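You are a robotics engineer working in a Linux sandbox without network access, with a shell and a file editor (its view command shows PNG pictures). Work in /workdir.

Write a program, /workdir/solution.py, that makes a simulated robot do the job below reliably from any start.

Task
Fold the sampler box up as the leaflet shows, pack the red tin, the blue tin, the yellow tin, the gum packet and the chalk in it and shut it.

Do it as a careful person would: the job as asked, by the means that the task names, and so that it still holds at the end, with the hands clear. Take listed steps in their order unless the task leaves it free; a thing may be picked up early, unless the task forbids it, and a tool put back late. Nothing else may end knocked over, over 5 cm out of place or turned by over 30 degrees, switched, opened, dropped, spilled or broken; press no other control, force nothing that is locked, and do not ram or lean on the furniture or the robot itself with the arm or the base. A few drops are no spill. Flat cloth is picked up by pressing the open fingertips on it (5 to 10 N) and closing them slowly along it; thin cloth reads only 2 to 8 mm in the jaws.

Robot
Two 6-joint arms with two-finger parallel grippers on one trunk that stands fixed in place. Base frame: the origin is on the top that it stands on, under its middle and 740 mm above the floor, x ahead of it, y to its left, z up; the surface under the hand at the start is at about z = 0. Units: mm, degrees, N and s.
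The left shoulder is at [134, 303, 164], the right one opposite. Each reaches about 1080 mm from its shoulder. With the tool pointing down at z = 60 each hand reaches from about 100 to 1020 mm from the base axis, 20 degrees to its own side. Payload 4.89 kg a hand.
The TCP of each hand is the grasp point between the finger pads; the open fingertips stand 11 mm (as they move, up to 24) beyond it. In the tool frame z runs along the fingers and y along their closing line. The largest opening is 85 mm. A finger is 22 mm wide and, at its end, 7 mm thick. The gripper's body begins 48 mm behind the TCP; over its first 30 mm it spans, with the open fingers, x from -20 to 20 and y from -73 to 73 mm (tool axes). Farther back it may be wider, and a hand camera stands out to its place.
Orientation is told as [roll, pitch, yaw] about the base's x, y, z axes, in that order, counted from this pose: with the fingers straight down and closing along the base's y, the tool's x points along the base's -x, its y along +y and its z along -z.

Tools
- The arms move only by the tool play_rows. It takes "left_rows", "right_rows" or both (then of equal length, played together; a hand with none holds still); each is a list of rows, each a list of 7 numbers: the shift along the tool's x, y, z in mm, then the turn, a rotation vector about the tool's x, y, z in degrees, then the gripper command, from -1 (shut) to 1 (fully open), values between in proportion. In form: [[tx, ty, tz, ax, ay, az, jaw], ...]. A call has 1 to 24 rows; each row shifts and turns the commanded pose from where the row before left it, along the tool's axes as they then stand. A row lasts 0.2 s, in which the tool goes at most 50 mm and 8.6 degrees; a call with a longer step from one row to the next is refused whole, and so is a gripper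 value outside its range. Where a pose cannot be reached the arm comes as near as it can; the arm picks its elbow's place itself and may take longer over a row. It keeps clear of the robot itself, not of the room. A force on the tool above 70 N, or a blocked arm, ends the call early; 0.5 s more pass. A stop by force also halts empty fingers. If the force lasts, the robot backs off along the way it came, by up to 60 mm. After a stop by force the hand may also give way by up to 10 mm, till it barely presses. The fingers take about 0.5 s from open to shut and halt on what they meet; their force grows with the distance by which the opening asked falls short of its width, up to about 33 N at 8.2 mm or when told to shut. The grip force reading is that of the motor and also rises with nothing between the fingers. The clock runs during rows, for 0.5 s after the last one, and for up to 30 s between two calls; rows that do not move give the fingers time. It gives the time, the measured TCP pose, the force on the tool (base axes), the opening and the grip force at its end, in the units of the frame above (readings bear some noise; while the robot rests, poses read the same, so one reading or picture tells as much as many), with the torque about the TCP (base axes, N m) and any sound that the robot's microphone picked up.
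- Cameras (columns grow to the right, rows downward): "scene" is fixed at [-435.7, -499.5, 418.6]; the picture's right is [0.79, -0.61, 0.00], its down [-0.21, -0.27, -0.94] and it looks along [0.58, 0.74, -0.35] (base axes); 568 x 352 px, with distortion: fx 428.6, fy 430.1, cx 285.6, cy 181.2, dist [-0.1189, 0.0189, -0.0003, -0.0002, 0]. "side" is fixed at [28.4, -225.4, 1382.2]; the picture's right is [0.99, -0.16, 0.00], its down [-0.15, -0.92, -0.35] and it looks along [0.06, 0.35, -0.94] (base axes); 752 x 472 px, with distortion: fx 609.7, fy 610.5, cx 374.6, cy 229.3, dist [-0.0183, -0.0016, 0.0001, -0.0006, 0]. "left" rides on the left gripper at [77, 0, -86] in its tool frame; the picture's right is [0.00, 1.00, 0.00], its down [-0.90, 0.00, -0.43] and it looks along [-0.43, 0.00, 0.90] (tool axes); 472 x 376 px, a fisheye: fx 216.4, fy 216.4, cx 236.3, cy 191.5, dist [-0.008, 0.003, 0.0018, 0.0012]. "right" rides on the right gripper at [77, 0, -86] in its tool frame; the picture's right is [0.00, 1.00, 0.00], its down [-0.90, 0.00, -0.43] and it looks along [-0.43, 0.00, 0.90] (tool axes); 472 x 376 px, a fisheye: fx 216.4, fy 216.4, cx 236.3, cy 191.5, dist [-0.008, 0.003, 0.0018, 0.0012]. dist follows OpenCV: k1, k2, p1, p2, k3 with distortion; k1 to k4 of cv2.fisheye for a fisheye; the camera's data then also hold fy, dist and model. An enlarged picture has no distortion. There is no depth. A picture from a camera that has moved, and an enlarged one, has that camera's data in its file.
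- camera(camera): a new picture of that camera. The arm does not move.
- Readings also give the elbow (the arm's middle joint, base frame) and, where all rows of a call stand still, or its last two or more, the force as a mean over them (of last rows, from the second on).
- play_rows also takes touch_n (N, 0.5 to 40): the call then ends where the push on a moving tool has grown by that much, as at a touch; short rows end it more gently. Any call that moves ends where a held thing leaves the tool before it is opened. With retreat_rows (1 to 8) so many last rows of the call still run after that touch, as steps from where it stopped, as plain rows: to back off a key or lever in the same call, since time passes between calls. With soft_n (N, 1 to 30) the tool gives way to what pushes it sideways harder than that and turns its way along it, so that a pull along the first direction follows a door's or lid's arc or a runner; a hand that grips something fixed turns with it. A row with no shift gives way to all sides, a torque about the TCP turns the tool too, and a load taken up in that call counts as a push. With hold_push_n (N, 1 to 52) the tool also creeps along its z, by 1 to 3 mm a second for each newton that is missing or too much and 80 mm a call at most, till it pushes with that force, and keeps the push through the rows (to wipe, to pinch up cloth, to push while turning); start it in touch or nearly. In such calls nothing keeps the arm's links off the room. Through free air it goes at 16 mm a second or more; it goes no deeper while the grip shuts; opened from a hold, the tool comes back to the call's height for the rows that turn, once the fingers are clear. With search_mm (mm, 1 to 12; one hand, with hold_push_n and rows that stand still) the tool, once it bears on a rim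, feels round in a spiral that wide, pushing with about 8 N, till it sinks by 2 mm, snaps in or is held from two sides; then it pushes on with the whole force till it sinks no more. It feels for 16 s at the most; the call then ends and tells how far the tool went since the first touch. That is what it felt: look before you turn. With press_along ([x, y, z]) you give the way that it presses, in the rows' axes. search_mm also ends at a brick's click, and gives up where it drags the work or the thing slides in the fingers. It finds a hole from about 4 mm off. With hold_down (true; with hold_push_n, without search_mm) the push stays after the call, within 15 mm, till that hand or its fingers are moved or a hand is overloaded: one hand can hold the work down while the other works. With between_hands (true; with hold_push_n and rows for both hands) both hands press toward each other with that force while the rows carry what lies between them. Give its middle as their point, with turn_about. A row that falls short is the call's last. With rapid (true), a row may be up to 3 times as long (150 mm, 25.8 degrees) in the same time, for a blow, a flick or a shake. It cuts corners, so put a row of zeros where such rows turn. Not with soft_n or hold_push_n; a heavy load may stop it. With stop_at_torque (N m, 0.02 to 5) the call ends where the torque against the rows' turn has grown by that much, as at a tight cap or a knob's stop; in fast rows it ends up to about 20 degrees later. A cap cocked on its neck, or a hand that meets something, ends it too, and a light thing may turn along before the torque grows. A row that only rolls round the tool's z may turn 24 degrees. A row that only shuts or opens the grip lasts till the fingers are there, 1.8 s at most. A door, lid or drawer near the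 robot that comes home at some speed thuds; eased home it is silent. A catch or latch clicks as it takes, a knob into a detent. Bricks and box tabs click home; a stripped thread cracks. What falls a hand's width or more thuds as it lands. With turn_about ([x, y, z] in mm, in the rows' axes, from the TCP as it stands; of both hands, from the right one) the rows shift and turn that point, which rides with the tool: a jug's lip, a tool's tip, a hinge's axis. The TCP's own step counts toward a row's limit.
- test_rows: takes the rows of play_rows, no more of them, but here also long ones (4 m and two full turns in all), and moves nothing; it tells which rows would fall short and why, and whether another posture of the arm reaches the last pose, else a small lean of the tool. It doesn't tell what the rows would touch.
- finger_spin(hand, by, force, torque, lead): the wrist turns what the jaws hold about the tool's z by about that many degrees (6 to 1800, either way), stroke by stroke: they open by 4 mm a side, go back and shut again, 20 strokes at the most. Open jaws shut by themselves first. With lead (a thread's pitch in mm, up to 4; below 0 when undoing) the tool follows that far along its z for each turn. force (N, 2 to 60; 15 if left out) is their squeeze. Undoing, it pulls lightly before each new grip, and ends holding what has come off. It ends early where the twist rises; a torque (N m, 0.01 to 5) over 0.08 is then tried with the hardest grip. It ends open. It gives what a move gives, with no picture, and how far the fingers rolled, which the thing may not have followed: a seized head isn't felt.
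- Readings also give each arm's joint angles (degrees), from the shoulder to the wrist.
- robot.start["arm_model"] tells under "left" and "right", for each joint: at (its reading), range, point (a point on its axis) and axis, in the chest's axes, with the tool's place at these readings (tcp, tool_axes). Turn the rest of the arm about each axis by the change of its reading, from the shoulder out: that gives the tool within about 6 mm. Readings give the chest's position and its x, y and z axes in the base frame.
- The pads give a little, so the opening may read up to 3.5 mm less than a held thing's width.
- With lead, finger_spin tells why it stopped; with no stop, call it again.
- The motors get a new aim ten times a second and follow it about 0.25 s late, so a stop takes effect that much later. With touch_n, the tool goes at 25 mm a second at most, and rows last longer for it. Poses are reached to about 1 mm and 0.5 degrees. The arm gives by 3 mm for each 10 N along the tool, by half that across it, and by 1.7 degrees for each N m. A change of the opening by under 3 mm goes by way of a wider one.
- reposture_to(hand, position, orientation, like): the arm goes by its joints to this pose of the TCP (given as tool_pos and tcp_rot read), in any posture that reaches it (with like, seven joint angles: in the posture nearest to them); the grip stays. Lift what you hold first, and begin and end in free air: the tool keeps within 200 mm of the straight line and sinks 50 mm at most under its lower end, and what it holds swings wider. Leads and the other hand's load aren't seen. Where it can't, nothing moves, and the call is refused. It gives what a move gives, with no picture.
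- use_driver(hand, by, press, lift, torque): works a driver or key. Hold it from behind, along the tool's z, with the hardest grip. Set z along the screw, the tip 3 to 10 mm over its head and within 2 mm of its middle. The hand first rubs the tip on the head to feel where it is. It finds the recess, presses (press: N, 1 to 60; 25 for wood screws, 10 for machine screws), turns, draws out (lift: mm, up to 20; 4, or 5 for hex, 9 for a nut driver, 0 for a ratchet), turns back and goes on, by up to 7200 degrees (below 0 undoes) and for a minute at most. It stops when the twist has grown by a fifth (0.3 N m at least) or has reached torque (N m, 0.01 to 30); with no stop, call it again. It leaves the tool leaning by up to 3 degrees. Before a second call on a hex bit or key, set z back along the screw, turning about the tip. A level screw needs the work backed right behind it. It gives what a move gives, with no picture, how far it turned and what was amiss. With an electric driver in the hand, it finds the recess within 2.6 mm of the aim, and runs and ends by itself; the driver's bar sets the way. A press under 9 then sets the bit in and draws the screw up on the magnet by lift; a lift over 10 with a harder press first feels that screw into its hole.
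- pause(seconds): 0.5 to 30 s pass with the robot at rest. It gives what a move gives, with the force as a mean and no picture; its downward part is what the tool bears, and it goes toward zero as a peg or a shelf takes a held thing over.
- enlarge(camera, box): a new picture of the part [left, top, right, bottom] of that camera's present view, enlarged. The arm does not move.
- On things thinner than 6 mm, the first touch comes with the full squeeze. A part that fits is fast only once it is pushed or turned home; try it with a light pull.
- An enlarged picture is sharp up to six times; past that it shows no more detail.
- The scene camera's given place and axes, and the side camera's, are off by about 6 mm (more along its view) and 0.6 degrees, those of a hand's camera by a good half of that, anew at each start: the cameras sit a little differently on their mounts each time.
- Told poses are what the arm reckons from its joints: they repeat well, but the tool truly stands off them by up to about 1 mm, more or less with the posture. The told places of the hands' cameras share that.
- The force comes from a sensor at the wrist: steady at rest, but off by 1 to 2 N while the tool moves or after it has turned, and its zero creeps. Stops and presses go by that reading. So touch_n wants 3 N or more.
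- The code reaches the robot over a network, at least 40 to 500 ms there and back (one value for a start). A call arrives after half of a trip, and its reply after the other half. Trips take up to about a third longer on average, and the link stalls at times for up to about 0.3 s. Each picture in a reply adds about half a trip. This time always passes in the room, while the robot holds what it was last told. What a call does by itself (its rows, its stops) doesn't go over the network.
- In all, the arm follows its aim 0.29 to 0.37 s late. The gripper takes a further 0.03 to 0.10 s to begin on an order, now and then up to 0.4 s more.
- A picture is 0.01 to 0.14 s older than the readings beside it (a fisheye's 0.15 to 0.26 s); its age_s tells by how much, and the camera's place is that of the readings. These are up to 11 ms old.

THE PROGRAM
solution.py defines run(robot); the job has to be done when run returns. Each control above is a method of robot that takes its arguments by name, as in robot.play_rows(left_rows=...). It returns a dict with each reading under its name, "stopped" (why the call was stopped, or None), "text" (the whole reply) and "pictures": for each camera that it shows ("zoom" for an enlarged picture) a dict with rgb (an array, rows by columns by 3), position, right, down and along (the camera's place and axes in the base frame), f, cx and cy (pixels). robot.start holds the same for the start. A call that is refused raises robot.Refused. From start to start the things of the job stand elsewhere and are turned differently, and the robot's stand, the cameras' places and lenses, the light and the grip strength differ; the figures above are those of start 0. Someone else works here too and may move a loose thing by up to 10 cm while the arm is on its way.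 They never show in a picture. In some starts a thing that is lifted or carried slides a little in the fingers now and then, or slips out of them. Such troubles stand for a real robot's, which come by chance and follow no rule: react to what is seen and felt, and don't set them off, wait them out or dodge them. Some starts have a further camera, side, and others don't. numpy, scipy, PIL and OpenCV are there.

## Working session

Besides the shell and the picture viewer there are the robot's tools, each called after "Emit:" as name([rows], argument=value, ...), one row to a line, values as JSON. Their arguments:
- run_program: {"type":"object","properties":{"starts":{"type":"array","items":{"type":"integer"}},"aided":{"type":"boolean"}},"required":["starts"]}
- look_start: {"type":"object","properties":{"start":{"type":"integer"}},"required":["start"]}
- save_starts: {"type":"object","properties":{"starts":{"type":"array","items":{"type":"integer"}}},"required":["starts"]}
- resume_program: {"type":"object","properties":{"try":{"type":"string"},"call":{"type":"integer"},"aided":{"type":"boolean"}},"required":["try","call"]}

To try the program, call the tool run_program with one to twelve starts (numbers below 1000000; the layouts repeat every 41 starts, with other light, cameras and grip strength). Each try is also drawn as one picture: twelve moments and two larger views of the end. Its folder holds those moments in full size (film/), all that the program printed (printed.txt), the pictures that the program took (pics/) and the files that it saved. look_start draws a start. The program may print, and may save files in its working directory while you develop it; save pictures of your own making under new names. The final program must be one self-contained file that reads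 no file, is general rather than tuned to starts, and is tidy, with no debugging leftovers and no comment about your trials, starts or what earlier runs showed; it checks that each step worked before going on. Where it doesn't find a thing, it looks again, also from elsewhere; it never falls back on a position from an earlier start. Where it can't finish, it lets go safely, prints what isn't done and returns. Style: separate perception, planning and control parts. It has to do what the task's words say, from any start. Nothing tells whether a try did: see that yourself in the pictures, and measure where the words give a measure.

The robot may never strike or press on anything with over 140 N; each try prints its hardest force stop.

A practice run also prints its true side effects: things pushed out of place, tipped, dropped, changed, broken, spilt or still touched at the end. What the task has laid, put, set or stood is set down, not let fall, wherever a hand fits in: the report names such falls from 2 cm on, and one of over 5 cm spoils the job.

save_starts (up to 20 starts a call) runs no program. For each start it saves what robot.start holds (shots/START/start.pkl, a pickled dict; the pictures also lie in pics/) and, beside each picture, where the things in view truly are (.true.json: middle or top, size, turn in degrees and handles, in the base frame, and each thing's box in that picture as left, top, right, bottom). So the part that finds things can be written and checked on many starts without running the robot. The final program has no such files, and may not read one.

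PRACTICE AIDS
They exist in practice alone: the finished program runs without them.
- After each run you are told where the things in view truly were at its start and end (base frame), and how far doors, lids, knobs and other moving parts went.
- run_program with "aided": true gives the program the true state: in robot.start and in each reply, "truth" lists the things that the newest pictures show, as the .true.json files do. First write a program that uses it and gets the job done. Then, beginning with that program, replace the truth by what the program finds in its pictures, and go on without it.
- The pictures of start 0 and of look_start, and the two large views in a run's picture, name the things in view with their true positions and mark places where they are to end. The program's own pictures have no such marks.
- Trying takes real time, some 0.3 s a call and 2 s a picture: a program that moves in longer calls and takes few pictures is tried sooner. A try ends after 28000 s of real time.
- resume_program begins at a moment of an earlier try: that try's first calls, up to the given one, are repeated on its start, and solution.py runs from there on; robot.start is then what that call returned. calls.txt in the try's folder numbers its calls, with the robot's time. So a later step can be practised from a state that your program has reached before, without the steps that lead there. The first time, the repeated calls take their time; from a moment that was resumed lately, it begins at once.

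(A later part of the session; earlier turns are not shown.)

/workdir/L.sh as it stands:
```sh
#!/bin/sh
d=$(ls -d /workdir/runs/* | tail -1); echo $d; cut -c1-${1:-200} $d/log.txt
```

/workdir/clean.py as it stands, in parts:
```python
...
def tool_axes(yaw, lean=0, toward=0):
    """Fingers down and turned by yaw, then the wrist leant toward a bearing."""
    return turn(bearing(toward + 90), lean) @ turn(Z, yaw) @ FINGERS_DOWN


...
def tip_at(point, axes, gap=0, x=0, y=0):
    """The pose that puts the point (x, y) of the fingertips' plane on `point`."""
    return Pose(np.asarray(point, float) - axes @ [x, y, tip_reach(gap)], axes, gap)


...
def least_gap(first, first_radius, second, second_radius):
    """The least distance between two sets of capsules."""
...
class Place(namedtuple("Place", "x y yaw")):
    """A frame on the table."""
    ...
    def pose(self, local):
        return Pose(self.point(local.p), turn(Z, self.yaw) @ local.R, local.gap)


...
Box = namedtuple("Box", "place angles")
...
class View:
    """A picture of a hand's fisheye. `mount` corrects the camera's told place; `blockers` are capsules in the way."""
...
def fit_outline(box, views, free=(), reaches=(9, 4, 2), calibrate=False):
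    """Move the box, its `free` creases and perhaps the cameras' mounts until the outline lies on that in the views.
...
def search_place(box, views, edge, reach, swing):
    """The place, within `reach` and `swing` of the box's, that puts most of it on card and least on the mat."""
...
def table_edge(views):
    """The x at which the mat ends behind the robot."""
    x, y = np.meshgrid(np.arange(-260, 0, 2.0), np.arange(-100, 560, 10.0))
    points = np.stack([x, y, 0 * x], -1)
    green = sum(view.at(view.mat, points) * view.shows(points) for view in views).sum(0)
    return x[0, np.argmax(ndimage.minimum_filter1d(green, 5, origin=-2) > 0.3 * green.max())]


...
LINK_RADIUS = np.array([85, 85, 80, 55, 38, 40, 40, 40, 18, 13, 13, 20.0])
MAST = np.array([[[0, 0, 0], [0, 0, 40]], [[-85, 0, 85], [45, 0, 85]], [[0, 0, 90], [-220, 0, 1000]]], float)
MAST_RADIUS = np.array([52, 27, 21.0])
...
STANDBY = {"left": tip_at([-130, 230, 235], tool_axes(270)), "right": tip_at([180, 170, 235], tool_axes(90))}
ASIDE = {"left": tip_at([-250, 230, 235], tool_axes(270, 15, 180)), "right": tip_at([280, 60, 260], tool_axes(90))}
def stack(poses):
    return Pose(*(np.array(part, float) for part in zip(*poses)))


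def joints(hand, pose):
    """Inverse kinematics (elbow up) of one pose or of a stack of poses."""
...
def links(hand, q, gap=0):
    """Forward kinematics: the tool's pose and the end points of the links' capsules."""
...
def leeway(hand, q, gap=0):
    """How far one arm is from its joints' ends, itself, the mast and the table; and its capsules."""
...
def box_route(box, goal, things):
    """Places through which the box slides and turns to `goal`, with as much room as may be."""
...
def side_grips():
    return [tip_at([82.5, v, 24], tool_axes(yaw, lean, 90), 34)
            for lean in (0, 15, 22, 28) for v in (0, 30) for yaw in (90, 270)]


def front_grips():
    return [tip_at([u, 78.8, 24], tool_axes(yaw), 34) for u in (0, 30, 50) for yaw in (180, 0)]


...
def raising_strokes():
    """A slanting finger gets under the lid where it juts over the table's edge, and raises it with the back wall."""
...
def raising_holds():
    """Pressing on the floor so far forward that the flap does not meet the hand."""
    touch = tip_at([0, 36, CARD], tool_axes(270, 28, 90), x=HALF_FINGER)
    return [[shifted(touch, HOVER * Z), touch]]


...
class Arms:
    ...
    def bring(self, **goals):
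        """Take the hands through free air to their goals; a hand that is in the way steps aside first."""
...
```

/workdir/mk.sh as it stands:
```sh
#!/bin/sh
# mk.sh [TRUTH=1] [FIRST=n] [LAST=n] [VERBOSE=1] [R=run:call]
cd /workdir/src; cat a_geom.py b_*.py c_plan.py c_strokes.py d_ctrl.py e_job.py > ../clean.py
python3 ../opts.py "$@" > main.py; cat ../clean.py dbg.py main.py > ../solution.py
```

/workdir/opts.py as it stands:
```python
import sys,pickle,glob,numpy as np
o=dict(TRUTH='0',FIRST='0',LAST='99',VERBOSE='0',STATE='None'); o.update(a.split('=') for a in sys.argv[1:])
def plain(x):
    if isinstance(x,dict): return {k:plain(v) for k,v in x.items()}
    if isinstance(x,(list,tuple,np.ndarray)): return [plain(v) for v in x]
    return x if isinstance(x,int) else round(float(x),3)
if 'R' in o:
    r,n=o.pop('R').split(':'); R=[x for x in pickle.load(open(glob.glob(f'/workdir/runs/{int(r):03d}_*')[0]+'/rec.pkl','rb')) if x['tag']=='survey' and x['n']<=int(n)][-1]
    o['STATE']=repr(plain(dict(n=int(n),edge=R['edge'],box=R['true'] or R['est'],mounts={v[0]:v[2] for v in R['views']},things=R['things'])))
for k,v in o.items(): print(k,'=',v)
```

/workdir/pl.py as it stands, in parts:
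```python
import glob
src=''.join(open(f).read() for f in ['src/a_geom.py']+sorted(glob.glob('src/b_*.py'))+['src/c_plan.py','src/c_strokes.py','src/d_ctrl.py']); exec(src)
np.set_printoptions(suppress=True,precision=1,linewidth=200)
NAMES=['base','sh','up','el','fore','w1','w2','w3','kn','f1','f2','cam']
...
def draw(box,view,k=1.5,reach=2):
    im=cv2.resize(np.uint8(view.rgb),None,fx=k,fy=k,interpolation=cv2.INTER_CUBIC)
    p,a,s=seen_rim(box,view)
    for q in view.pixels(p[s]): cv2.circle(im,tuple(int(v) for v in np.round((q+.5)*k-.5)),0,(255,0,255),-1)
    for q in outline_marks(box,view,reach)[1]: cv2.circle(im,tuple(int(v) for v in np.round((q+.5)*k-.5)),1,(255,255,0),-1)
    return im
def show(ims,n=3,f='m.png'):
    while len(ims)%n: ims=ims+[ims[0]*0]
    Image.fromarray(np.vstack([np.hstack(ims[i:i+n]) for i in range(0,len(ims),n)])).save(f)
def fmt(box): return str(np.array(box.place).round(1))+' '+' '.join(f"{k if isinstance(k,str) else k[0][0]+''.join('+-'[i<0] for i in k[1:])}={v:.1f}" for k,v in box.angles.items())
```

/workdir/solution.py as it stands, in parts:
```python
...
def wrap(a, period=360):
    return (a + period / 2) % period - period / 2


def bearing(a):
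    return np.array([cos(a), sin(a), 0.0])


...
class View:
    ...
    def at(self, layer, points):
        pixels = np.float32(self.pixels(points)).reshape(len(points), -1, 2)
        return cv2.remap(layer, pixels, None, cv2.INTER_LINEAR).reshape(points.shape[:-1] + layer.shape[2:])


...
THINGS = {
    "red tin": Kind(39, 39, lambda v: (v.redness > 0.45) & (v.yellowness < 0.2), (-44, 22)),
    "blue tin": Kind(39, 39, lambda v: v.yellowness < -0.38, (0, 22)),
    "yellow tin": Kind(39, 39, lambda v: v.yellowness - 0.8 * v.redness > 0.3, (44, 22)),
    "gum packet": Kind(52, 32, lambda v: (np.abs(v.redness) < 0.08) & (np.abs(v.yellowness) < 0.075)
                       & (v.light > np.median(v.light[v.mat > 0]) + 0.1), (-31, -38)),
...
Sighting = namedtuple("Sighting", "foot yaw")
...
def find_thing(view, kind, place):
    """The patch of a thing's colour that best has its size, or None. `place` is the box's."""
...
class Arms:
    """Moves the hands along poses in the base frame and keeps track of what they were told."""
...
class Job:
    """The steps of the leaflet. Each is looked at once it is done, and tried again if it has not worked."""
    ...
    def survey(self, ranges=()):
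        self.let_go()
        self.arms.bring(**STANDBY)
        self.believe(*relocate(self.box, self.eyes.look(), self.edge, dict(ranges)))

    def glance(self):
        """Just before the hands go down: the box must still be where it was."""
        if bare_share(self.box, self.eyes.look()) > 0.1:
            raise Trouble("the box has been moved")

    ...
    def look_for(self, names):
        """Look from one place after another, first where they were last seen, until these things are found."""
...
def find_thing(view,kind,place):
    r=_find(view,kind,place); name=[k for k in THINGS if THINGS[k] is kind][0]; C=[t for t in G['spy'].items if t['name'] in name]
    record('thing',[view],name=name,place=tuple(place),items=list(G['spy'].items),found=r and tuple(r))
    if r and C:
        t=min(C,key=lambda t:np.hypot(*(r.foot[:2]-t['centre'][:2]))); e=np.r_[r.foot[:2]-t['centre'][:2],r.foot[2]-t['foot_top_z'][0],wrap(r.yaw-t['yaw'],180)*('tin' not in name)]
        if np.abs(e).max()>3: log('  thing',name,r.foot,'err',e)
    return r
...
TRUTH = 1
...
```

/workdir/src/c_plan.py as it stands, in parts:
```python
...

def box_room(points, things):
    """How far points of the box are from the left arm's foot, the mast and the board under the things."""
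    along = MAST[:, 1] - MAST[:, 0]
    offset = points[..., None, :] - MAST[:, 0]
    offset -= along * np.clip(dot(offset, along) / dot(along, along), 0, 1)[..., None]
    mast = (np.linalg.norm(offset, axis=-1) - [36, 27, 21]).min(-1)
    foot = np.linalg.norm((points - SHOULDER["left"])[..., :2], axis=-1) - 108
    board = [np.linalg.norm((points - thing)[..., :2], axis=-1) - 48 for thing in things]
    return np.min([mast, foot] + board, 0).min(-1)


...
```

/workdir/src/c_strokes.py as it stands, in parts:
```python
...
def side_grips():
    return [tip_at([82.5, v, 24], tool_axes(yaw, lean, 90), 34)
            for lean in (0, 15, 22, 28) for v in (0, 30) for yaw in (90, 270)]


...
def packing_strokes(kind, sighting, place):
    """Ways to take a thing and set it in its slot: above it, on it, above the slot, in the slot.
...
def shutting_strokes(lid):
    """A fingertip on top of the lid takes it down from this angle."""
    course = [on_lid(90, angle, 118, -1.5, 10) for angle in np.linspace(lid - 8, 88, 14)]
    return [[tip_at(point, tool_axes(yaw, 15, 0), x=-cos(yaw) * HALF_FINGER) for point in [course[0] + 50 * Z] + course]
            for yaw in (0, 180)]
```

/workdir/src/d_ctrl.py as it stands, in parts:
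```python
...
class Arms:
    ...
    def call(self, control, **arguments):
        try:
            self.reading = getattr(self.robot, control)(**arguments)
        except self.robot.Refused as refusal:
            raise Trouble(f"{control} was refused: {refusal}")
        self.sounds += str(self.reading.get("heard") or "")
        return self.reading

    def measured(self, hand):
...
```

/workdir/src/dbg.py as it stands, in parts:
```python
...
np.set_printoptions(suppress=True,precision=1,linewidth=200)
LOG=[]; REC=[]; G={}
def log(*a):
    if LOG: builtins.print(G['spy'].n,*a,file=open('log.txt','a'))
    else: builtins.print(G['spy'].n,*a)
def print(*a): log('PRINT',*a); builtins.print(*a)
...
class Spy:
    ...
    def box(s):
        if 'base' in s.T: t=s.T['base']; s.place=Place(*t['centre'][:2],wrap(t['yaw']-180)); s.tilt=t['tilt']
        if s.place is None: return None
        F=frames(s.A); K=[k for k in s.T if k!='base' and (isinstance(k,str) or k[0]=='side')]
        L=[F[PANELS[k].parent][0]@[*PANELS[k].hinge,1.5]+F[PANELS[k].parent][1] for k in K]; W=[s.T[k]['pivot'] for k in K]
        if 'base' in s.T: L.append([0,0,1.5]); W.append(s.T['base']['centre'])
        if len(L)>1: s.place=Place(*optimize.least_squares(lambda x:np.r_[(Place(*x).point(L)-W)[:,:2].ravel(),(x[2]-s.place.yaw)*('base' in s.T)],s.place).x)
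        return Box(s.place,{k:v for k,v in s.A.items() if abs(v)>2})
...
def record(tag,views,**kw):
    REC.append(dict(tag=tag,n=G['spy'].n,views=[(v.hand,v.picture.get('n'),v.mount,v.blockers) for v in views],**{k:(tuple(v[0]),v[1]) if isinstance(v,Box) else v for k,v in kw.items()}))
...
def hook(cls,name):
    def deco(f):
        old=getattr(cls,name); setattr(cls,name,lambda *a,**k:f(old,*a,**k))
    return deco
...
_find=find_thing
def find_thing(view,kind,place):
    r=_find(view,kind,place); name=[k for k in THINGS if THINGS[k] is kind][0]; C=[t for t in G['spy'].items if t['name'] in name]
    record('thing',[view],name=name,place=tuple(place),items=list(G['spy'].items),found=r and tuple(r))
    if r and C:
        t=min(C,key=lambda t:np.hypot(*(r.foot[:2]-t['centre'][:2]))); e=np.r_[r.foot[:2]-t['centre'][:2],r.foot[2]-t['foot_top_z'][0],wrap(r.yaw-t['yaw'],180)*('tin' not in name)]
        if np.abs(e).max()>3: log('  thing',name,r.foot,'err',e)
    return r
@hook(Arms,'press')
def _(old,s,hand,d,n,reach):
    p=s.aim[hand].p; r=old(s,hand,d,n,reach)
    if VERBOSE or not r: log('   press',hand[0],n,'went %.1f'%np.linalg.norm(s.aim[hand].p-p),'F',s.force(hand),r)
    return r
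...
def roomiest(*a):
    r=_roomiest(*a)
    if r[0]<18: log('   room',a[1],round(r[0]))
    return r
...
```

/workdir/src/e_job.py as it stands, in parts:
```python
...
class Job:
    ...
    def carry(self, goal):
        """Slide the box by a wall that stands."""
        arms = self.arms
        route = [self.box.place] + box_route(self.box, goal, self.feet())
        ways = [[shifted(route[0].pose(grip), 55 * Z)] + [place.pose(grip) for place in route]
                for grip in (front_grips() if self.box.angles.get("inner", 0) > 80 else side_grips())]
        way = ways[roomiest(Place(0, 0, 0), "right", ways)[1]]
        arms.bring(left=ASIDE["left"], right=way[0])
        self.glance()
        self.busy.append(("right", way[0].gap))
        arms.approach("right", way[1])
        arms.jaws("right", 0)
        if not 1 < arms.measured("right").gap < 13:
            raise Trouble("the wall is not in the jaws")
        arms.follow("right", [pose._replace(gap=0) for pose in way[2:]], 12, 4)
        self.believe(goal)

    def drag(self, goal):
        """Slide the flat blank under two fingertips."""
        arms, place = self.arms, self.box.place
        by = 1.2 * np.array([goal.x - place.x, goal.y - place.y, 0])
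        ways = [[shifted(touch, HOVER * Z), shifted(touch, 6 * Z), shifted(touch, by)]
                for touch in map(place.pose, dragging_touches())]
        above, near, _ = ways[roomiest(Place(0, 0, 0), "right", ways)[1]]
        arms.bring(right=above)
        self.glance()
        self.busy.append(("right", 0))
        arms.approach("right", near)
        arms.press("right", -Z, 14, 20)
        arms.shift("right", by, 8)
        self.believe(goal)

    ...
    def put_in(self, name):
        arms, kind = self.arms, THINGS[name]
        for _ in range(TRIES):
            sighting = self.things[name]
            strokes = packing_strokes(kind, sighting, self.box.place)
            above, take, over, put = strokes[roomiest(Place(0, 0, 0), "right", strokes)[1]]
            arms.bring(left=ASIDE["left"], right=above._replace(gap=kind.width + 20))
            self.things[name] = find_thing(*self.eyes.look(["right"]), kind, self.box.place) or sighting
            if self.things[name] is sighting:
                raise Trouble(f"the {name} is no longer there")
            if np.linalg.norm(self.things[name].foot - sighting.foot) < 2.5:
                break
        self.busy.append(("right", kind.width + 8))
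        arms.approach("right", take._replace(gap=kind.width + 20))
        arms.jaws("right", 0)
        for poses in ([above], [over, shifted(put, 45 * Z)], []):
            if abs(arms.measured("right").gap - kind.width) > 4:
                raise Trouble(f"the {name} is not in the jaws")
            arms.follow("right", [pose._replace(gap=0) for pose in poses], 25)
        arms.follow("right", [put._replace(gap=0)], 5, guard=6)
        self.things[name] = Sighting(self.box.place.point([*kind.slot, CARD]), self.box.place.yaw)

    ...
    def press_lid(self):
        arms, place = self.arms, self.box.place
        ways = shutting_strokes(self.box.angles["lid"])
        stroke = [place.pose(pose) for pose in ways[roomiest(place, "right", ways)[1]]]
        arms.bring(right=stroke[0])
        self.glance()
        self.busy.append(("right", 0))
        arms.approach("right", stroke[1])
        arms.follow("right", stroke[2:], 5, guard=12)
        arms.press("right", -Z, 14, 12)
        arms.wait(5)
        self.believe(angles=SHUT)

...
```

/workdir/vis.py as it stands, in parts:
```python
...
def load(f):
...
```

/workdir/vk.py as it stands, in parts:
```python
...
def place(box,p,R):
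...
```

```bash
cd /workdir && cat >> pl.py <<'E'
def parts(hand,pose):
    q=joints(hand,pose); body,r=links(hand,q,pose.gap)[1],LINK_RADIUS
    def w(I,J,B2=None,r2=None):
        B2=body if B2 is None else B2; r2=r if r2 is None else r2
        return min((round(float(least_gap(body[i:i+1],r[i:i+1],B2[j:j+1],r2[j:j+1]))),NAMES[i],NAMES[j] if B2 is body else j) for i in I for j in J)
    return dict(q=q.round(),self=w(range(3),range(5,12)),fore=w([4],range(8,12)),mast=w(range(2,12),range(3),MAST,MAST_RADIUS),table=round((body[...,2].min(-1)-r)[[5,6,7,11]].min()))
def pair(L,R):
    A=links('left',joints('left',L),L.gap)[1];B=links('right',joints('right',R),R.gap)[1]
    return min((round(float(least_gap(A[i:i+1],LINK_RADIUS[i:i+1],B[j:j+1],LINK_RADIUS[j:j+1]))),NAMES[i],NAMES[j]) for i in range(12) for j in range(12))
E
python3 - <<'E'
exec(open('/workdir/pl.py').read())
for D in (Place(103,205,-92),Place(115,227,-92),Place(150,205,-92),Place(53,205,-92)):
    S=raising_strokes(); r,i,_=roomiest(D,'left',S,raising_holds()); print(D,r,i)
    m=leeway('left',joints('left',D.pose(stack(S[i]))))[0]; print(m.round()); print(parts('left',D.pose(S[i][m.argmin()])))
A={('side',1):82,('side',-1):82}; T=[np.array([x,y,9.]) for x,y in((316,402),(295,264),(271,105))]
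route=box_route(Box(Place(10,180,-8),A),Place(10,188,-96),T)
g=side_grips(); ways=[[p.pose(x) for p in route] for x in g]; r,i,_=roomiest(Place(0,0,0),'right',ways); print(r,i)
for L in (ASIDE['left'],STANDBY['left'],tip_at([-250,230,200],tool_axes(0,20,180)),tip_at([-280,400,235],tool_axes(270))):
    print(min(pair(L,p) for p in ways[i]),[pair(L,Place(105,205,-8).pose(x)) for x in front_grips()[::2]], joints('left',L))
print([np.array(p) for p in route[::4]],parts('right',ways[i][-1]))
E
```

```text
Place(x=103, y=205, yaw=-92) 13.632110936020773 2
[ 92. -23. -23.  -5.  14.  35.  57.  78.  82.  71.  61.  55.  53.  58.  66.  63.  59.  56.  54.  52.  50.  49.  48.  47.  47.  47.]
{'q': array([128.,  36., 113.,  91., 111., -12.]), 'self': (219, 'base', 'f2'), 'fore': (85, 'fore', 'cam'), 'mast': (95, 'w1', 1), 'table': -23}
Place(x=115, y=227, yaw=-92) 13.632110936021 1
[ 76. -23. -23.  -5.  14.  35.  57.  66.  65.  63.  61.  58.  56.  53.  51.  48.  46.  45.  45.  47.  47.  48.  50.  52.  55.  58.]
{'q': array([135.,  33., 119.,  97., 117., -17.]), 'self': (194, 'base', 'f2'), 'fore': (67, 'fore', 'cam'), 'mast': (135, 'w1', 1), 'table': -23}
Place(x=150, y=205, yaw=-92) 13.632110936020922 0
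[ 45. -23. -23.  -5.  14.  35.  36.  36.  35.  34.  33.  33.  32.  32.  33.  36.  39.  45.  53.  63.  67.  71.  70.  65.  55.  44.]
{'q': array([136.,  31., 128., 108., 128., -27.]), 'self': (171, 'up', 'w2'), 'fore': (36, 'fore', 'cam'), 'mast': (141, 'w1', 1), 'table': -23}
Place(x=53, y=205, yaw=-92) 13.632110936021014 0
[ 59. -23. -23.  -5.  14.  35.  53.  52.  51.  50.  49.  48.  47.  46.  44.  43.  43.  43.  44.  47.  47.  48.  49.  51.  53.  56.]
{'q': array([147.,  41., 103.,  89., 120., -19.]), 'self': (242, 'up', 'w2'), 'fore': (60, 'fore', 'cam'), 'mast': (222, 'fore', 2), 'table': -23}
10.777013692079777 14
(7, 'base', 'w3') [(4, 'base', 'kn'), (27, 'base', 'kn'), (44, 'base', 'kn')] [134.9 -11.1 111.6  89.7 100.6  45.9]
(7, 'base', 'w3') [(4, 'base', 'kn'), (27, 'base', 'kn'), (44, 'base', 'kn')] [105.1 -37.6 127.6  90.1  90.   15.1]
(7, 'base', 'w3') [(4, 'base', 'kn'), (27, 'base', 'kn'), (44, 'base', 'kn')] [137.   -6.7 113.2  91.5 103.5 138.8]
(7, 'base', 'w3') [(4, 'base', 'kn'), (27, 'base', 'kn'), (44, 'base', 'kn')] [153.5 -24.4 121.8  97.4  90.   63.5]
[array([  0. , 185. , -11.1]), array([-30. , 205. , -23.7]), array([-55. , 185. , -36.3]), array([-55. , 165. , -48.9]), array([-45. , 160. , -61.4]), array([-25., 160., -74.]), array([ -5. , 175. , -86.6])] {'q': array([ 65.,  19., 119., 128.,  64.,  68.]), 'self': (204, 'up', 'w2'), 'fore': (194, 'fore', 'cam'), 'mast': (11, 'kn', 1), 'table': 92}
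```

```bash
cd /workdir && python3 - <<'E'
p='src/e_job.py'; s=open(p).read()
s=s.replace('''way = ways[roomiest(Place(0, 0, 0), "right", ways)[1]]''','''way = best_alone(ways)''')
s=s.replace('''above, near, _ = ways[roomiest(Place(0, 0, 0), "right", ways)[1]]''','''above, near, _ = best_alone(ways)''')
s=s.replace('''        arms.bring(right=above)
''','''        arms.bring(left=ASIDE["left"], right=above)
''')
s=s.replace('''            strokes = packing_strokes(kind, sighting, self.box.place)
            above, take, over, put = strokes[roomiest(Place(0, 0, 0), "right", strokes)[1]]
''','''            above, take, over, put = best_alone(packing_strokes(kind, sighting, self.box.place))
''')
s=s.replace('''        ways = shutting_strokes(self.box.angles["lid"])
        stroke = [place.pose(pose) for pose in ways[roomiest(place, "right", ways)[1]]]
''','''        stroke = best_alone([[place.pose(pose) for pose in way] for way in shutting_strokes(self.box.angles["lid"])])
''')
open(p,'w').write(s)
p='src/c_plan.py'; s=open(p).read()
s=s.replace('''def box_room(''','''def best_alone(strokes):
    """The roomiest of some strokes of the right hand, given in the base frame, while the left one is aside."""
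    return strokes[roomiest(Place(0, 0, 0), "right", strokes, [[ASIDE["left"]]])[1]]


def box_room(''')
open(p,'w').write(s)
p='src/c_strokes.py'; s=open(p).read()
s=s.replace("for lean in (0, 15, 22, 28) for v in (0, 30) for yaw","for lean in (0, 10, 17, 23, 28) for v in (0, 25, 45) for yaw")
open(p,'w').write(s)
E
./mk.sh TRUTH=1 && (python3 dry.py 0 1 2 3 4 5 > d1.txt 2>&1 & python3 dry.py 7 8 28 36 37 38 > d2.txt 2>&1; wait; cat d1.txt d2.txt | grep -v "raise_lid\|room left 14\|folded, packed" | cut -c1-200)
```

```text
82    room right 14
87 TIGHT (12, 'both') ['move_box', 'carry']
== start 0 calls 314 rows 2240 cpu 16
82    room right 14
87 TIGHT (12, 'both') ['move_box', 'carry']
306    room right 13
312 TIGHT (2, 'both') ['pack', 'put_in']
== start 1 calls 314 rows 2274 cpu 17
80    room right 14
85 TIGHT (12, 'both') ['move_box', 'carry']
== start 2 calls 312 rows 2269 cpu 18
81    room right 14
86 TIGHT (12, 'both') ['move_box', 'carry']
== start 3 calls 313 rows 2254 cpu 16
82    room right 14
87 TIGHT (12, 'both') ['move_box', 'carry']
== start 4 calls 314 rows 2246 cpu 16
82    room right 14
87 TIGHT (12, 'both') ['move_box', 'carry']
== start 5 calls 314 rows 2264 cpu 17
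143 TIGHT (11, 'left') ['fold_sides_and_ears', 'fold_ear']
== start 7 calls 316 rows 2305 cpu 16
82    room right 14
87 TIGHT (12, 'both') ['move_box', 'carry']
== start 8 calls 314 rows 2290 cpu 18
35    room right 8
43 TIGHT (12, 'right') ['fold_over', 'lift_panel']
45 TIGHT (12, 'right') ['fold_side', 'fold_over']
82    room right 14
87 TIGHT (12, 'both') ['move_box', 'carry']
== start 28 calls 314 rows 2311 cpu 19
82    room right 14
87 TIGHT (12, 'both') ['move_box', 'carry']
306    room right 11
313 TIGHT (11, 'right') ['pack', 'put_in']
314 TIGHT (11, 'right') ['pack', 'let_go']
315 TIGHT (11, 'right') ['pack', 'let_go']
== start 36 calls 314 rows 2297 cpu 17
82    room right 14
87 TIGHT (12, 'both') ['move_box', 'carry']
226    room left 10
228 TIGHT (11, 'right') ['fold_over', 'set_to_work']
230 TIGHT (11, 'right') ['fold_over', 'lift_panel']
232 TIGHT (11, 'right') ['fold_over', 'lift_panel']
233 TIGHT (11, 'right') ['fold_over', 'lift_panel']
234 TIGHT (11, 'right') ['fold_over', 'lift_panel']
236 TIGHT (11, 'right') ['fold_flap', 'fold_over']
237 TIGHT (11, 'right') ['fold_flap', 'fold_over']
238 TIGHT (11, 'right') ['survey', 'let_go']
239 TIGHT (11, 'right') ['survey', 'let_go']
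240 TIGHT (11, 'right') ['survey', 'let_go']
308    room right 8
315 TIGHT (8, 'right') ['pack', 'put_in']
316 TIGHT (8, 'right') ['pack', 'let_go']
317 TIGHT (8, 'right') ['pack', 'let_go']
318 TIGHT (12, 'right') ['pack', 'let_go']
== start 37 calls 316 rows 2286 cpu 17
72    room right 14
77 TIGHT (12, 'both') ['move_box', 'carry']
== start 38 calls 305 rows 2205 cpu 15
```

```bash
cd /workdir && ./mk.sh TRUTH=1 VERBOSE=1
```

```text
(no output)
```

Emit:
run_program(starts=[1], aided=true)

```text
start 1: the program crashed; ended at 15 s after 6 calls; force stops 0; side effects: none; picture: runs/033_start1/film.png
truly, at the start (base frame, mm): sampler box middle [95.0, 220.0, 2.0], turned -172.0 degrees; tin middle [295.0, 159.0, 18.0], turned 81.0 degrees; sampler box inside top [95.0, 218.0, 3.0], turned -172.0 degrees; tin middle [288.0, 228.0, 18.0], turned 96.0 degrees; tin middle [280.0, 298.0, 18.0], turned 111.0 degrees; gum packet middle [272.0, 375.0, 18.0], turned 96.0 degrees; chalk middle [263.0, 457.0, 18.0], turned 96.0 degrees; leaflet middle [489.0, 220.0, 133.0], turned -95.0 degrees; painting t-shirt middle [88.0, 674.0, 38.0], its own corners (two of the hem, then the upper outer ends) [[80.0, 754.0, 6.0], [91.0, 682.0, 5.0], [-10.0, 625.0, 5.0], [164.0, 729.0, 5.0]], the middle of its top edge [64.0, 586.0, 12.0], 20% lying open; basket middle [79.0, 678.0, 35.0], turned 180.0 degrees; tube socket middle [359.0, -230.0, 21.0], turned -90.0 degrees; sampler box left lid wing middle [219.0, 26.0, 2.0], turned to 0.0 degrees (shut 90.0, open 0.0); yoke middle [284.0, -222.0, 16.0], turned -90.0 degrees; sampler box left back ear middle [214.0, 130.0, 2.0], turned to 0.0 degrees (shut 90.0, open 0.0); empty paint tube middle [189.0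, -198.0, 45.0], turned -90.0 degrees; sampler box lid flap middle [138.0, -79.0, 2.0], turned to 0.0 degrees (shut 90.0, open 0.0)
truly, at the end (base frame, mm): sampler box middle [95.0, 220.0, 2.0], turned -172.0 degrees; tin middle [295.0, 159.0, 18.0], turned 81.0 degrees; sampler box inside top [95.0, 218.0, 3.0], turned -172.0 degrees; tin middle [288.0, 228.0, 18.0], turned 96.0 degrees; tin middle [280.0, 298.0, 18.0], turned 111.0 degrees; gum packet middle [272.0, 375.0, 18.0], turned 96.0 degrees; chalk middle [263.0, 457.0, 18.0], turned 96.0 degrees; sampler box left back ear middle [214.0, 130.0, 2.0], turned to 0.0 degrees (shut 90.0, open 0.0); sampler box left side middle [200.0, 235.0, 2.0], turned to 0.0 degrees (shut 90.0, open 0.0); sampler box back wall middle [110.0, 115.0, 2.0], turned to -0.0 degrees (shut 90.0, open 0.0); sampler box right side middle [-10.0, 205.0, 2.0], turned to 0.0 degrees (shut 90.0, open 0.0); sampler box right front ear middle [-25.0, 311.0, 2.0], turned to -0.0 degrees (shut 90.0, open 0.0); sampler box left lid wing middle [219.0, 26.0, 2.0], turned to 0.0 degrees (shut 90.0, open 0.0); sampler box lid middle [124.0, 16.0, 2.0], turned to 0.0 degrees (shut 90.0, open 0.0); order board middle [279.0, 308.0, 7.0], turned 96.0 degrees; sampler box left front ear middle [184.0, 341.0, 2.0], turned to -0.0 degrees (shut 90.0, open 0.0)
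truly, parts that move: sampler box left lid wing turns from 90 (shut) to 0 (open) degrees: 0 at the start, 0 to 0 on the way, 0 at the end; sampler box left back ear turns from 90 (shut) to 0 (open) degrees: 0 at the start, 0 to 0 on the way, 0 at the end; sampler box lid flap turns from 90 (shut) to 0 (open) degrees: 0 at the start, 0 to 0 on the way, 0 at the end; sampler box left side turns from 90 (shut) to 0 (open) degrees: 0 at the start, 0 to 0 on the way, 0 at the end; sampler box back wall turns from 90 (shut) to 0 (open) degrees: -0 at the start, -0 to -0 on the way, -0 at the end; sampler box lid turns from 90 (shut) to 0 (open) degrees: 0 at the start, 0 to 0 on the way, 0 at the end; sampler box left front ear turns from 90 (shut) to 0 (open) degrees: -0 at the start, -0 to -0 on the way, -0 at the end; sampler box right back ear turns from 90 (shut) to 0 (open) degrees: 0 at the start, 0 to 0 on the way, 0 at the end
Traceback (most recent call last):
  File "solution.py", line 1501, in run
    log('END t=%.0f real %.0f'%(G['job'].arms.reading['clock'],time.time()-t)); pickle.dump(REC,open('rec.pkl','wb'))
                                ~~~~~~~~~~~~~~~~~~~~~^^^^^^^^^
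KeyError: 'clock'
```

```bash
cd /workdir; ./L.sh 170
```

```text
/workdir/runs/033_start1
0 STEP find the blank t=0
6      ~^^
  File "solution.py", line 1448, in <lambda>
    old=getattr(cls,name); setattr(cls,name,lambda *a,**k:f(old,*a,**k))
                                                          ~^^^^^^^^^^^^
  File "solution.py", line 1474, in _
    try: old(s)
         ~~~^^^
  File "solution.py", line 1080, in find_blank
    self.arms.bring(**{**ASIDE, hand: pose})
    ~~~~~~~~~~~~~~~^^^^^^^^^^^^^^^^^^^^^^^^^
  File "solution.py", line 1005, in bring
    self.rebase(hand)
    ~~~~~~~~~~~^^^^^^
  File "solution.py", line 916, in rebase
    self.aim[hand] = self.measured(hand)._replace(gap=self.aim[hand].gap)
                     ~~~~~~~~~~~~~^^^^^^
  File "solution.py", line 908, in measured
    axes = Rotation.from_euler("xyz", self.reading[hand + "_tcp_rot"], degrees=True).as_matrix() @ FINGERS_DOWN
                                      ~~~~~~~~~~~~^^^^^^^^^^^^^^^^^^^
KeyError: 'left_tcp_rot'
```

```bash
cd /workdir && python3 - <<'E'
p='src/d_ctrl.py'; s=open(p).read()
s=s.replace('''            self.reading = getattr(self.robot, control)(**arguments)
''','''            reply = getattr(self.robot, control)(**arguments)
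''').replace('''        self.sounds += str(self.reading.get("heard") or "")
        return self.reading
''','''        self.reading = {**self.reading, **reply}
        self.sounds += str(reply.get("heard") or "")
        return reply
''')
open(p,'w').write(s)
E
./mk.sh TRUTH=1 VERBOSE=1
```

```text
(no output)
```

Emit:
run_program(starts=[1], aided=true)

```text
start 1: the program ran to its end; ended at 75 s after 38 calls; force stops 0; side effects: none; picture: runs/034_start1/film.png
truly, at the start (base frame, mm): sampler box middle [95.0, 220.0, 2.0], turned -172.0 degrees; tin middle [295.0, 159.0, 18.0], turned 81.0 degrees; sampler box inside top [95.0, 218.0, 3.0], turned -172.0 degrees; tin middle [288.0, 228.0, 18.0], turned 96.0 degrees; tin middle [280.0, 298.0, 18.0], turned 111.0 degrees; gum packet middle [272.0, 375.0, 18.0], turned 96.0 degrees; chalk middle [263.0, 457.0, 18.0], turned 96.0 degrees; leaflet middle [489.0, 220.0, 133.0], turned -95.0 degrees; painting t-shirt middle [88.0, 674.0, 38.0], its own corners (two of the hem, then the upper outer ends) [[80.0, 754.0, 6.0], [91.0, 682.0, 5.0], [-10.0, 625.0, 5.0], [164.0, 729.0, 5.0]], the middle of its top edge [64.0, 586.0, 12.0], 20% lying open; basket middle [79.0, 678.0, 35.0], turned 180.0 degrees; tube socket middle [359.0, -230.0, 21.0], turned -90.0 degrees; sampler box left lid wing middle [219.0, 26.0, 2.0], turned to 0.0 degrees (shut 90.0, open 0.0); yoke middle [284.0, -222.0, 16.0], turned -90.0 degrees; sampler box left back ear middle [214.0, 130.0, 2.0], turned to 0.0 degrees (shut 90.0, open 0.0); empty paint tube middle [189.0, -198.0, 45.0], turned -90.0 degrees; sampler box lid flap middle [138.0, -79.0, 2.0], turned to 0.0 degrees (shut 90.0, open 0.0)
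truly, at the end (base frame, mm): sampler box middle [95.0, 220.0, 2.0], turned -172.0 degrees; tin middle [295.0, 159.0, 18.0], turned 81.0 degrees; sampler box inside top [95.0, 218.0, 3.0], turned -172.0 degrees; tin middle [288.0, 228.0, 18.0], turned 96.0 degrees; tin middle [280.0, 298.0, 18.0], turned 111.0 degrees; gum packet middle [272.0, 375.0, 18.0], turned 96.0 degrees; chalk middle [263.0, 457.0, 18.0], turned 96.0 degrees; sampler box left side middle [200.0, 235.0, 2.0], turned to 0.0 degrees (shut 90.0, open 0.0); sampler box back wall middle [110.0, 115.0, 2.0], turned to -0.0 degrees (shut 90.0, open 0.0); sampler box left back ear middle [214.0, 130.0, 2.0], turned to 0.0 degrees (shut 90.0, open 0.0); sampler box front wall middle [80.0, 324.0, 2.0], turned to -0.0 degrees (shut 90.0, open 0.0); sampler box left front ear middle [184.0, 341.0, 2.0], turned to -0.0 degrees (shut 90.0, open 0.0); sampler box wall top middle [76.0, 352.0, 2.0], turned to -0.0 degrees (shut 90.0, open 0.0); sampler box right side middle [-10.0, 205.0, 2.0], turned to 0.0 degrees (shut 90.0, open 0.0); order board middle [279.0, 308.0, 7.0], turned 96.0 degrees; sampler box inner wall middle [72.0, 378.0, 2.0], turned to 0.0 degrees (shut 90.0, open 0.0)
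truly, parts that move: sampler box left lid wing turns from 90 (shut) to 0 (open) degrees: 0 at the start, 0 to 0 on the way, 0 at the end; sampler box left back ear turns from 90 (shut) to 0 (open) degrees: 0 at the start, 0 to 0 on the way, 0 at the end; sampler box lid flap turns from 90 (shut) to 0 (open) degrees: 0 at the start, 0 to 0 on the way, 0 at the end; sampler box left side turns from 90 (shut) to 0 (open) degrees: 0 at the start, 0 to 0 on the way, 0 at the end; sampler box back wall turns from 90 (shut) to 0 (open) degrees: -0 at the start, -0 to -0 on the way, -0 at the end; sampler box lid turns from 90 (shut) to 0 (open) degrees: 0 at the start, 0 to 0 on the way, 0 at the end; sampler box left front ear turns from 90 (shut) to 0 (open) degrees: -0 at the start, -0 to -0 on the way, -0 at the end; sampler box right back ear turns from 90 (shut) to 0 (open) degrees: 0 at the start, 0 to 0 on the way, 0 at the end
```

```bash
cd /workdir; ./L.sh 170
```

```text
/workdir/runs/034_start1
0 STEP find the blank t=0
38 le "solution.py", line 1383, in run
    steps[0][1]()
    ~~~~~~~~~~~^^
  File "solution.py", line 1462, in <lambda>
    def w(n,f): return n,lambda:(log('STEP',n,'t=%.0f'%s.arms.reading['clock']),f())
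                                                                                ~^^
  File "solution.py", line 1449, in <lambda>
    old=getattr(cls,name); setattr(cls,name,lambda *a,**k:f(old,*a,**k))
                                                          ~^^^^^^^^^^^^
  File "solution.py", line 1477, in _
    log('BLANK',diff(s.box,true),'edge',s.edge,*s.eyes.mounts.values())
                ~~~~^^^^^^^^^^^^
  File "solution.py", line 1436, in diff
    new={k:v for k,v in true.angles.items() if abs(v-G.setdefault('shown',{}).get(k,0))>2.5}; G['shown'].update(new)
                                                                                              ~^^^^^^^^^
KeyError: 'shown'

38 END t=74 real 70
```

```bash
cd /workdir && sed -i "s/^LOG=\[\]; REC=\[\]; G={}/LOG=[]; REC=[]; G={'shown':{}}/" src/dbg.py && cat >> pl.py <<'E'
import os
def recs(run,tags=None):
    d=glob.glob(f'/workdir/runs/{run:03d}_*')[0]
    for r in pickle.load(open(d+'/rec.pkl','rb')):
        if tags and r['tag'] not in tags: continue
        for k in('prior','true','est'):
            if r.get(k): r[k]=Box(Place(*r[k][0]),r[k][1])
        r['run']=run; r['V']=lambda r=r:[View(h,vis.load(f'{d}/pics/{n:03d}_{h}.png'),m,b) for h,n,m,b in r['views']]
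        yield r
E
python3 - <<'E'
exec(open('/workdir/pl.py').read())
r=next(recs(34)); V=r['V'](); print(len(V),r['true'].place,V[0].mount,V[1].mount)
for v in V: v.mount=np.zeros(6)
t=time.time(); e=table_edge(V[:2]); b=search_place(Box(Place(25,200,0),{}),V[:2],e,200,60); print(e,fmt(b),time.time()-t)
b,n=fit_outline(b,V[:2],reaches=(18,10)); print(fmt(b),n,time.time()-t)
b,n=fit_outline(b,V,reaches=(12,6,3,2),calibrate=True); print(fmt(b),n,time.time()-t,V[0].mount,V[1].mount)
show([draw(b,v,1) for v in V[:9]])
E
```

```text
Traceback (most recent call last):
  File "<stdin>", line 2, in <module>
  File "<string>", line 42, in <lambda>
  File "/workdir/vis.py", line 4, in load
    c=json.load(open(f[:-4]+'.json')); c={k:(np.array(v) if isinstance(v,list) else v) for k,v in c.items()}; c['rgb']=np.array(Image.open(f).convert('RGB')); return c
                ~~~~^^^^^^^^^^^^^^^^
FileNotFoundError: [Errno 2] No such file or directory: '/workdir/runs/034_start1/pics/005_left.json'
```

View /workdir/m.png

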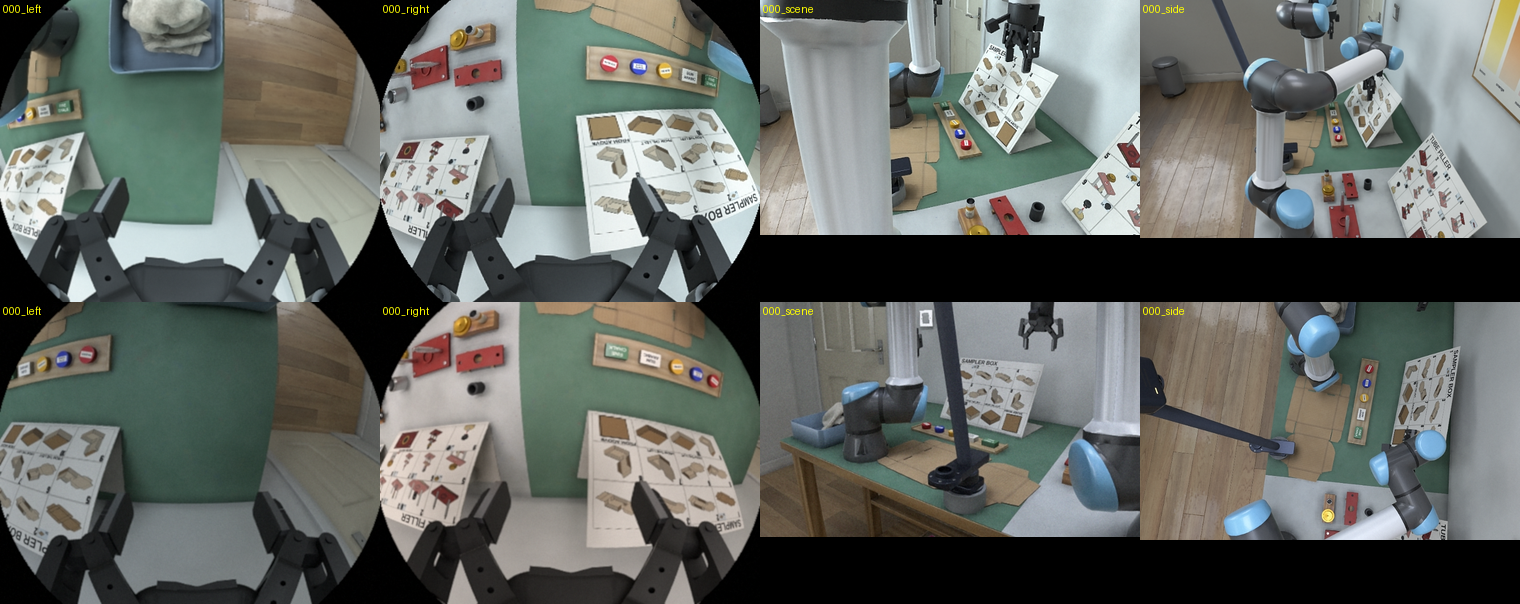

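```bash
cd /workdir && ls runs/034_start1/pics | grep png | tr '\n' ' '; grep camera runs/034_start1/calls.txt | cut -d' ' -f1 | tr '\n' ' '; ls runs/030_start0/pics | grep png | head -3; grep camera runs/030_start0/calls.txt | awk '$1>406' | head -3
```

```text
000_left.png 000_right.png 000_scene.png 000_side.png 007_left.png 008_right.png 013_left.png 018_left.png 023_left.png 028_left.png 034_right.png 039_right.png 044_right.png 049_right.png 5 6 10 14 18 22 26 30 34 38 460_side.png
461_right.png
462_left.png
407 677.4 s camera
408 677.7 s camera
409 678.0 s camera
```

```bash
cd /workdir && python3 - <<'E'
s=open('pl.py').read()
s=s.replace("    for r in pickle.load(open(d+'/rec.pkl','rb')):","    F=sorted(glob.glob(d+'/pics/*.png'),key=lambda f:int(os.path.basename(f).split('_')[0])); F=dict(zip([int(l.split()[0]) for l in open(d+'/calls.txt') if ' camera' in l or ' enlarge' in l][::-1],F[::-1]))\n    for r in pickle.load(open(d+'/rec.pkl','rb')):").replace("f'{d}/pics/{n:03d}_{h}.png'","F[n]")
open('pl.py','w').write(s)
E
python3 - <<'E'
exec(open('/workdir/pl.py').read())
r=next(recs(34)); V=r['V'](); print(len(V),r['true'].place,V[0].mount,V[1].mount)
for v in V: v.mount=np.zeros(6)
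t=time.time(); e=table_edge(V[:2]); b=search_place(Box(Place(25,200,0),{}),V[:2],e,200,60); print(e,fmt(b),time.time()-t)
b,n=fit_outline(b,V[:2],reaches=(18,10)); print(fmt(b),n,time.time()-t)
b,n=fit_outline(b,V,reaches=(12,6,3,2),calibrate=True); print(fmt(b),n,time.time()-t,V[0].mount,V[1].mount)
show([draw(b,v,1) for v in V[:9]])
E
```

```text
10 Place(x=np.float64(95.11266444738185), y=np.float64(219.48351484261107), yaw=np.float64(8.127227457563102)) [-0.6  1.6  3.2 -0.2  0.2 -0. ] [-0.6 -1.4  1.6  0.1 -0.1  0.3]
-98.0 [ 95. 220.   8.]  7.414362668991089
[ 95.5 219.1   8. ]  231 8.072412967681885
[ 93.9 219.8   8.4]  1498 13.902846813201904 [-0.6  1.6  3.2 -0.2  0.2 -0. ] [-0.6 -1.4  1.6  0.1 -0.1  0.3]
```

View /workdir/m.png

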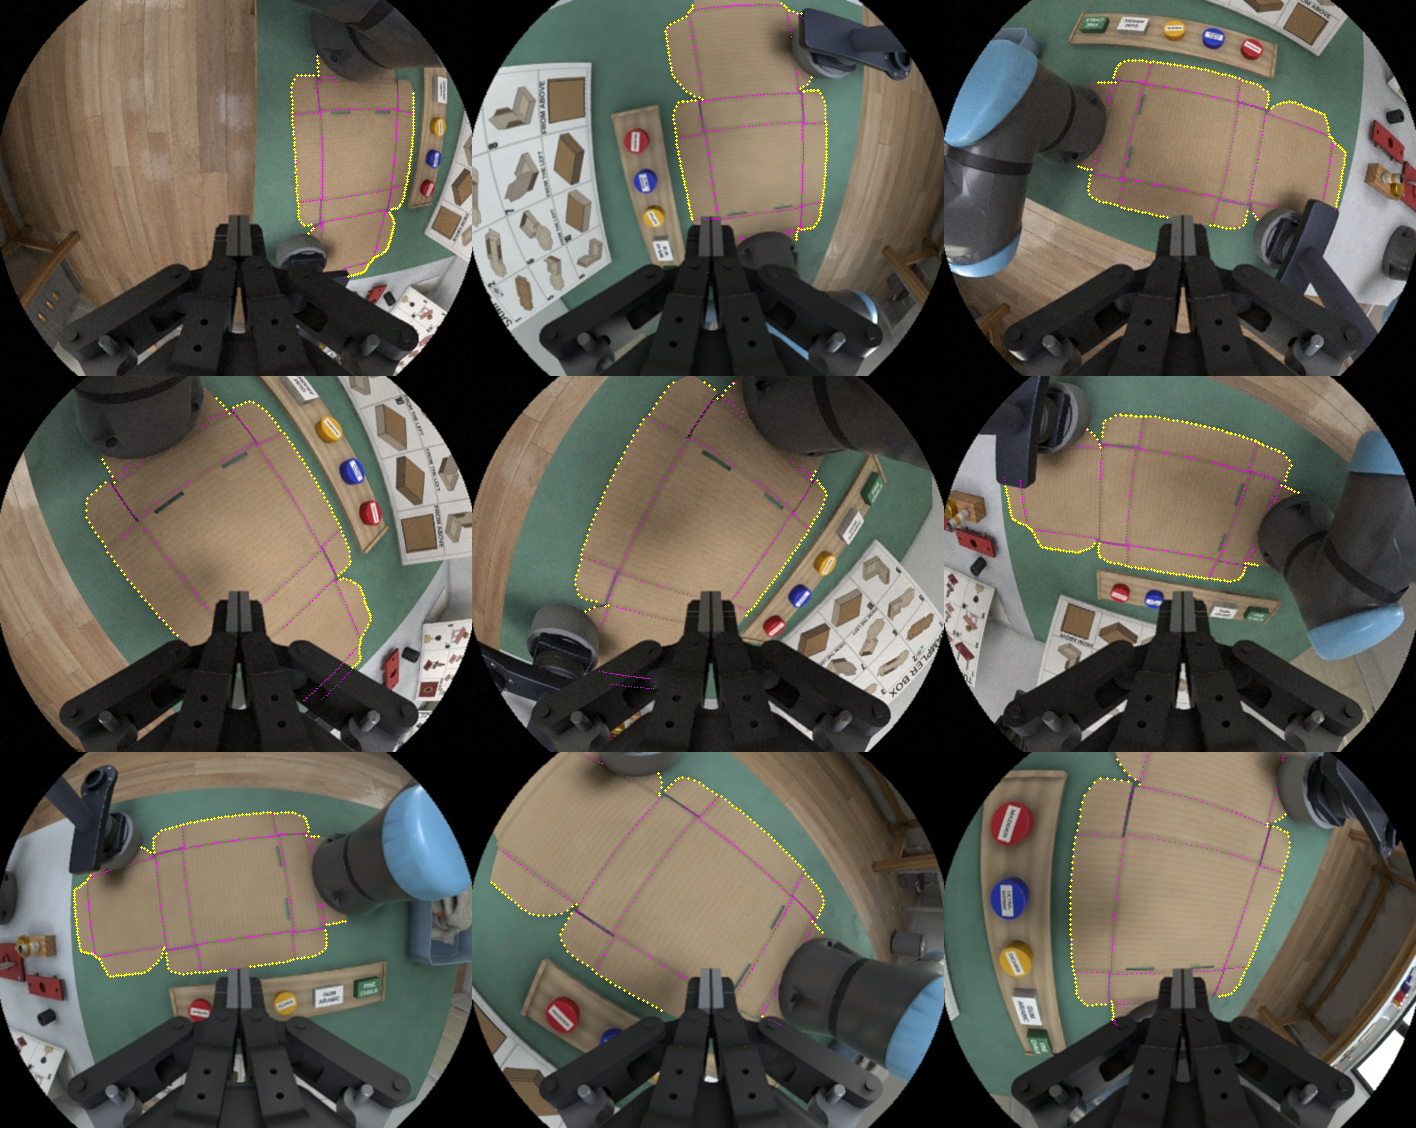

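```bash
cd /workdir && python3 - <<'E'
exec(open('/workdir/pl.py').read())
r=next(recs(34)); V=r['V']()
for v in V[1:2]+V[6:]:
    print([(k[:4],s and (s.foot,round(s.yaw))) for k in THINGS for s in [find_thing(v,THINGS[k],r['true'].place)]])
E
./mk.sh TRUTH=1 VERBOSE=1; python3 -m pyflakes solution.py 2>&1 | head
```

```text
[('red ', None), ('blue', None), ('yell', None), ('gum ', (array([270.6, 377. ,   9. ]), 94)), ('chal', None)]
[('red ', None), ('blue', None), ('yell', None), ('gum ', (array([271.4, 376.6,   9. ]), 96)), ('chal', (array([261.7, 457.5,   9. ]), 98))]
[('red ', (array([293.6, 159.3,   9. ]), 131)), ('blue', None), ('yell', None), ('gum ', None), ('chal', None)]
[('red ', (array([292.9, 159.3,   9. ]), 149)), ('blue', (array([284.9, 228.4,   9. ]), 180)), ('yell', (array([276.7, 297.2,   9. ]), 45)), ('gum ', (array([270.5, 380.3,   9. ]), 97)), ('chal', None)]
[('red ', None), ('blue', None), ('yell', (array([276.7, 297.5,   9. ]), 80)), ('gum ', (array([268.8, 376.3,   9. ]), 98)), ('chal', (array([260.1, 456.1,   9. ]), 96))]
python3.13: No module named pyflakes
```

```bash
cd /workdir && python3 - <<'E'
p='src/dbg.py'; s=open(p).read()
i=s.index("def find_thing("); j=s.index("@hook(Arms,'press')")
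s=s[:i]+'''def find_thing(view,kind,place):
    r=_find(view,kind,place); name=[k for k in THINGS if THINGS[k] is kind][0]; C=[t for t in G['spy'].items if t['name'] in name]
    ring=np.array([15*bearing(a)+9*Z for a in range(0,360,20)]); true=None
    for t in C:
        if 'tin' not in name or view.at(np.float32(kind.colour(view)),ring+t['centre']).mean()>.25: true=Sighting(np.array([*t['centre'][:2],t['foot_top_z'][0]],float),t['yaw'])
    record('thing',[view],name=name,place=tuple(place),item=true and tuple(true),found=r and tuple(r),prior=G['job'].box)
    if r and true:
        e=np.r_[r.foot-true.foot,wrap(r.yaw-true.yaw,180)*('tin' not in name)]
        if np.abs(e).max()>4 and not TRUTH: log('  thing',name,r.foot,'err',e)
    return true if TRUTH else r
'''+s[j:]
open(p,'w').write(s)
E
./mk.sh TRUTH=1 VERBOSE=1; cat > hk.py <<'E'
# exercises the harness hooks on recorded views
exec(open('/workdir/pl.py').read())
r=next(recs(34)); V=r['V']()
exec(compile(open('solution.py').read(),'solution.py','exec'))
import json
class M:
    class Refused(Exception): pass
    start=pickle.load(open('shots/1/start.pkl','rb')); start['truth']=sum((json.load(open(f))['things'] for f in glob.glob('shots/1/pics/*.true.json')),[])
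    def camera(s,camera): return dict(pictures={camera:V[camera=='right'].picture},truth=s.start['truth'])
    def pause(s,**k): return s.start
G['spy']=sp=Spy(M()); j=Job(sp); j.box=Box(Place(*r['true'].place),{}); j.edge=-100; Arms.bring=lambda *a,**k:None
j.survey({('side',1):range(0,121,30)}); j.glance(); j.look_for(['gum packet']); print(j.things); pickle.dumps(REC)
E
python3 hk.py
```

```text
3 S [ 95.  220.1   8.1]  | err [ 0.1 -0.6  0. ] 
8 PRINT {'gum packet': Sighting(foot=array([272., 375.,   9.]), yaw=96.0)}
{'gum packet': Sighting(foot=array([272., 375.,   9.]), yaw=96.0)}
```

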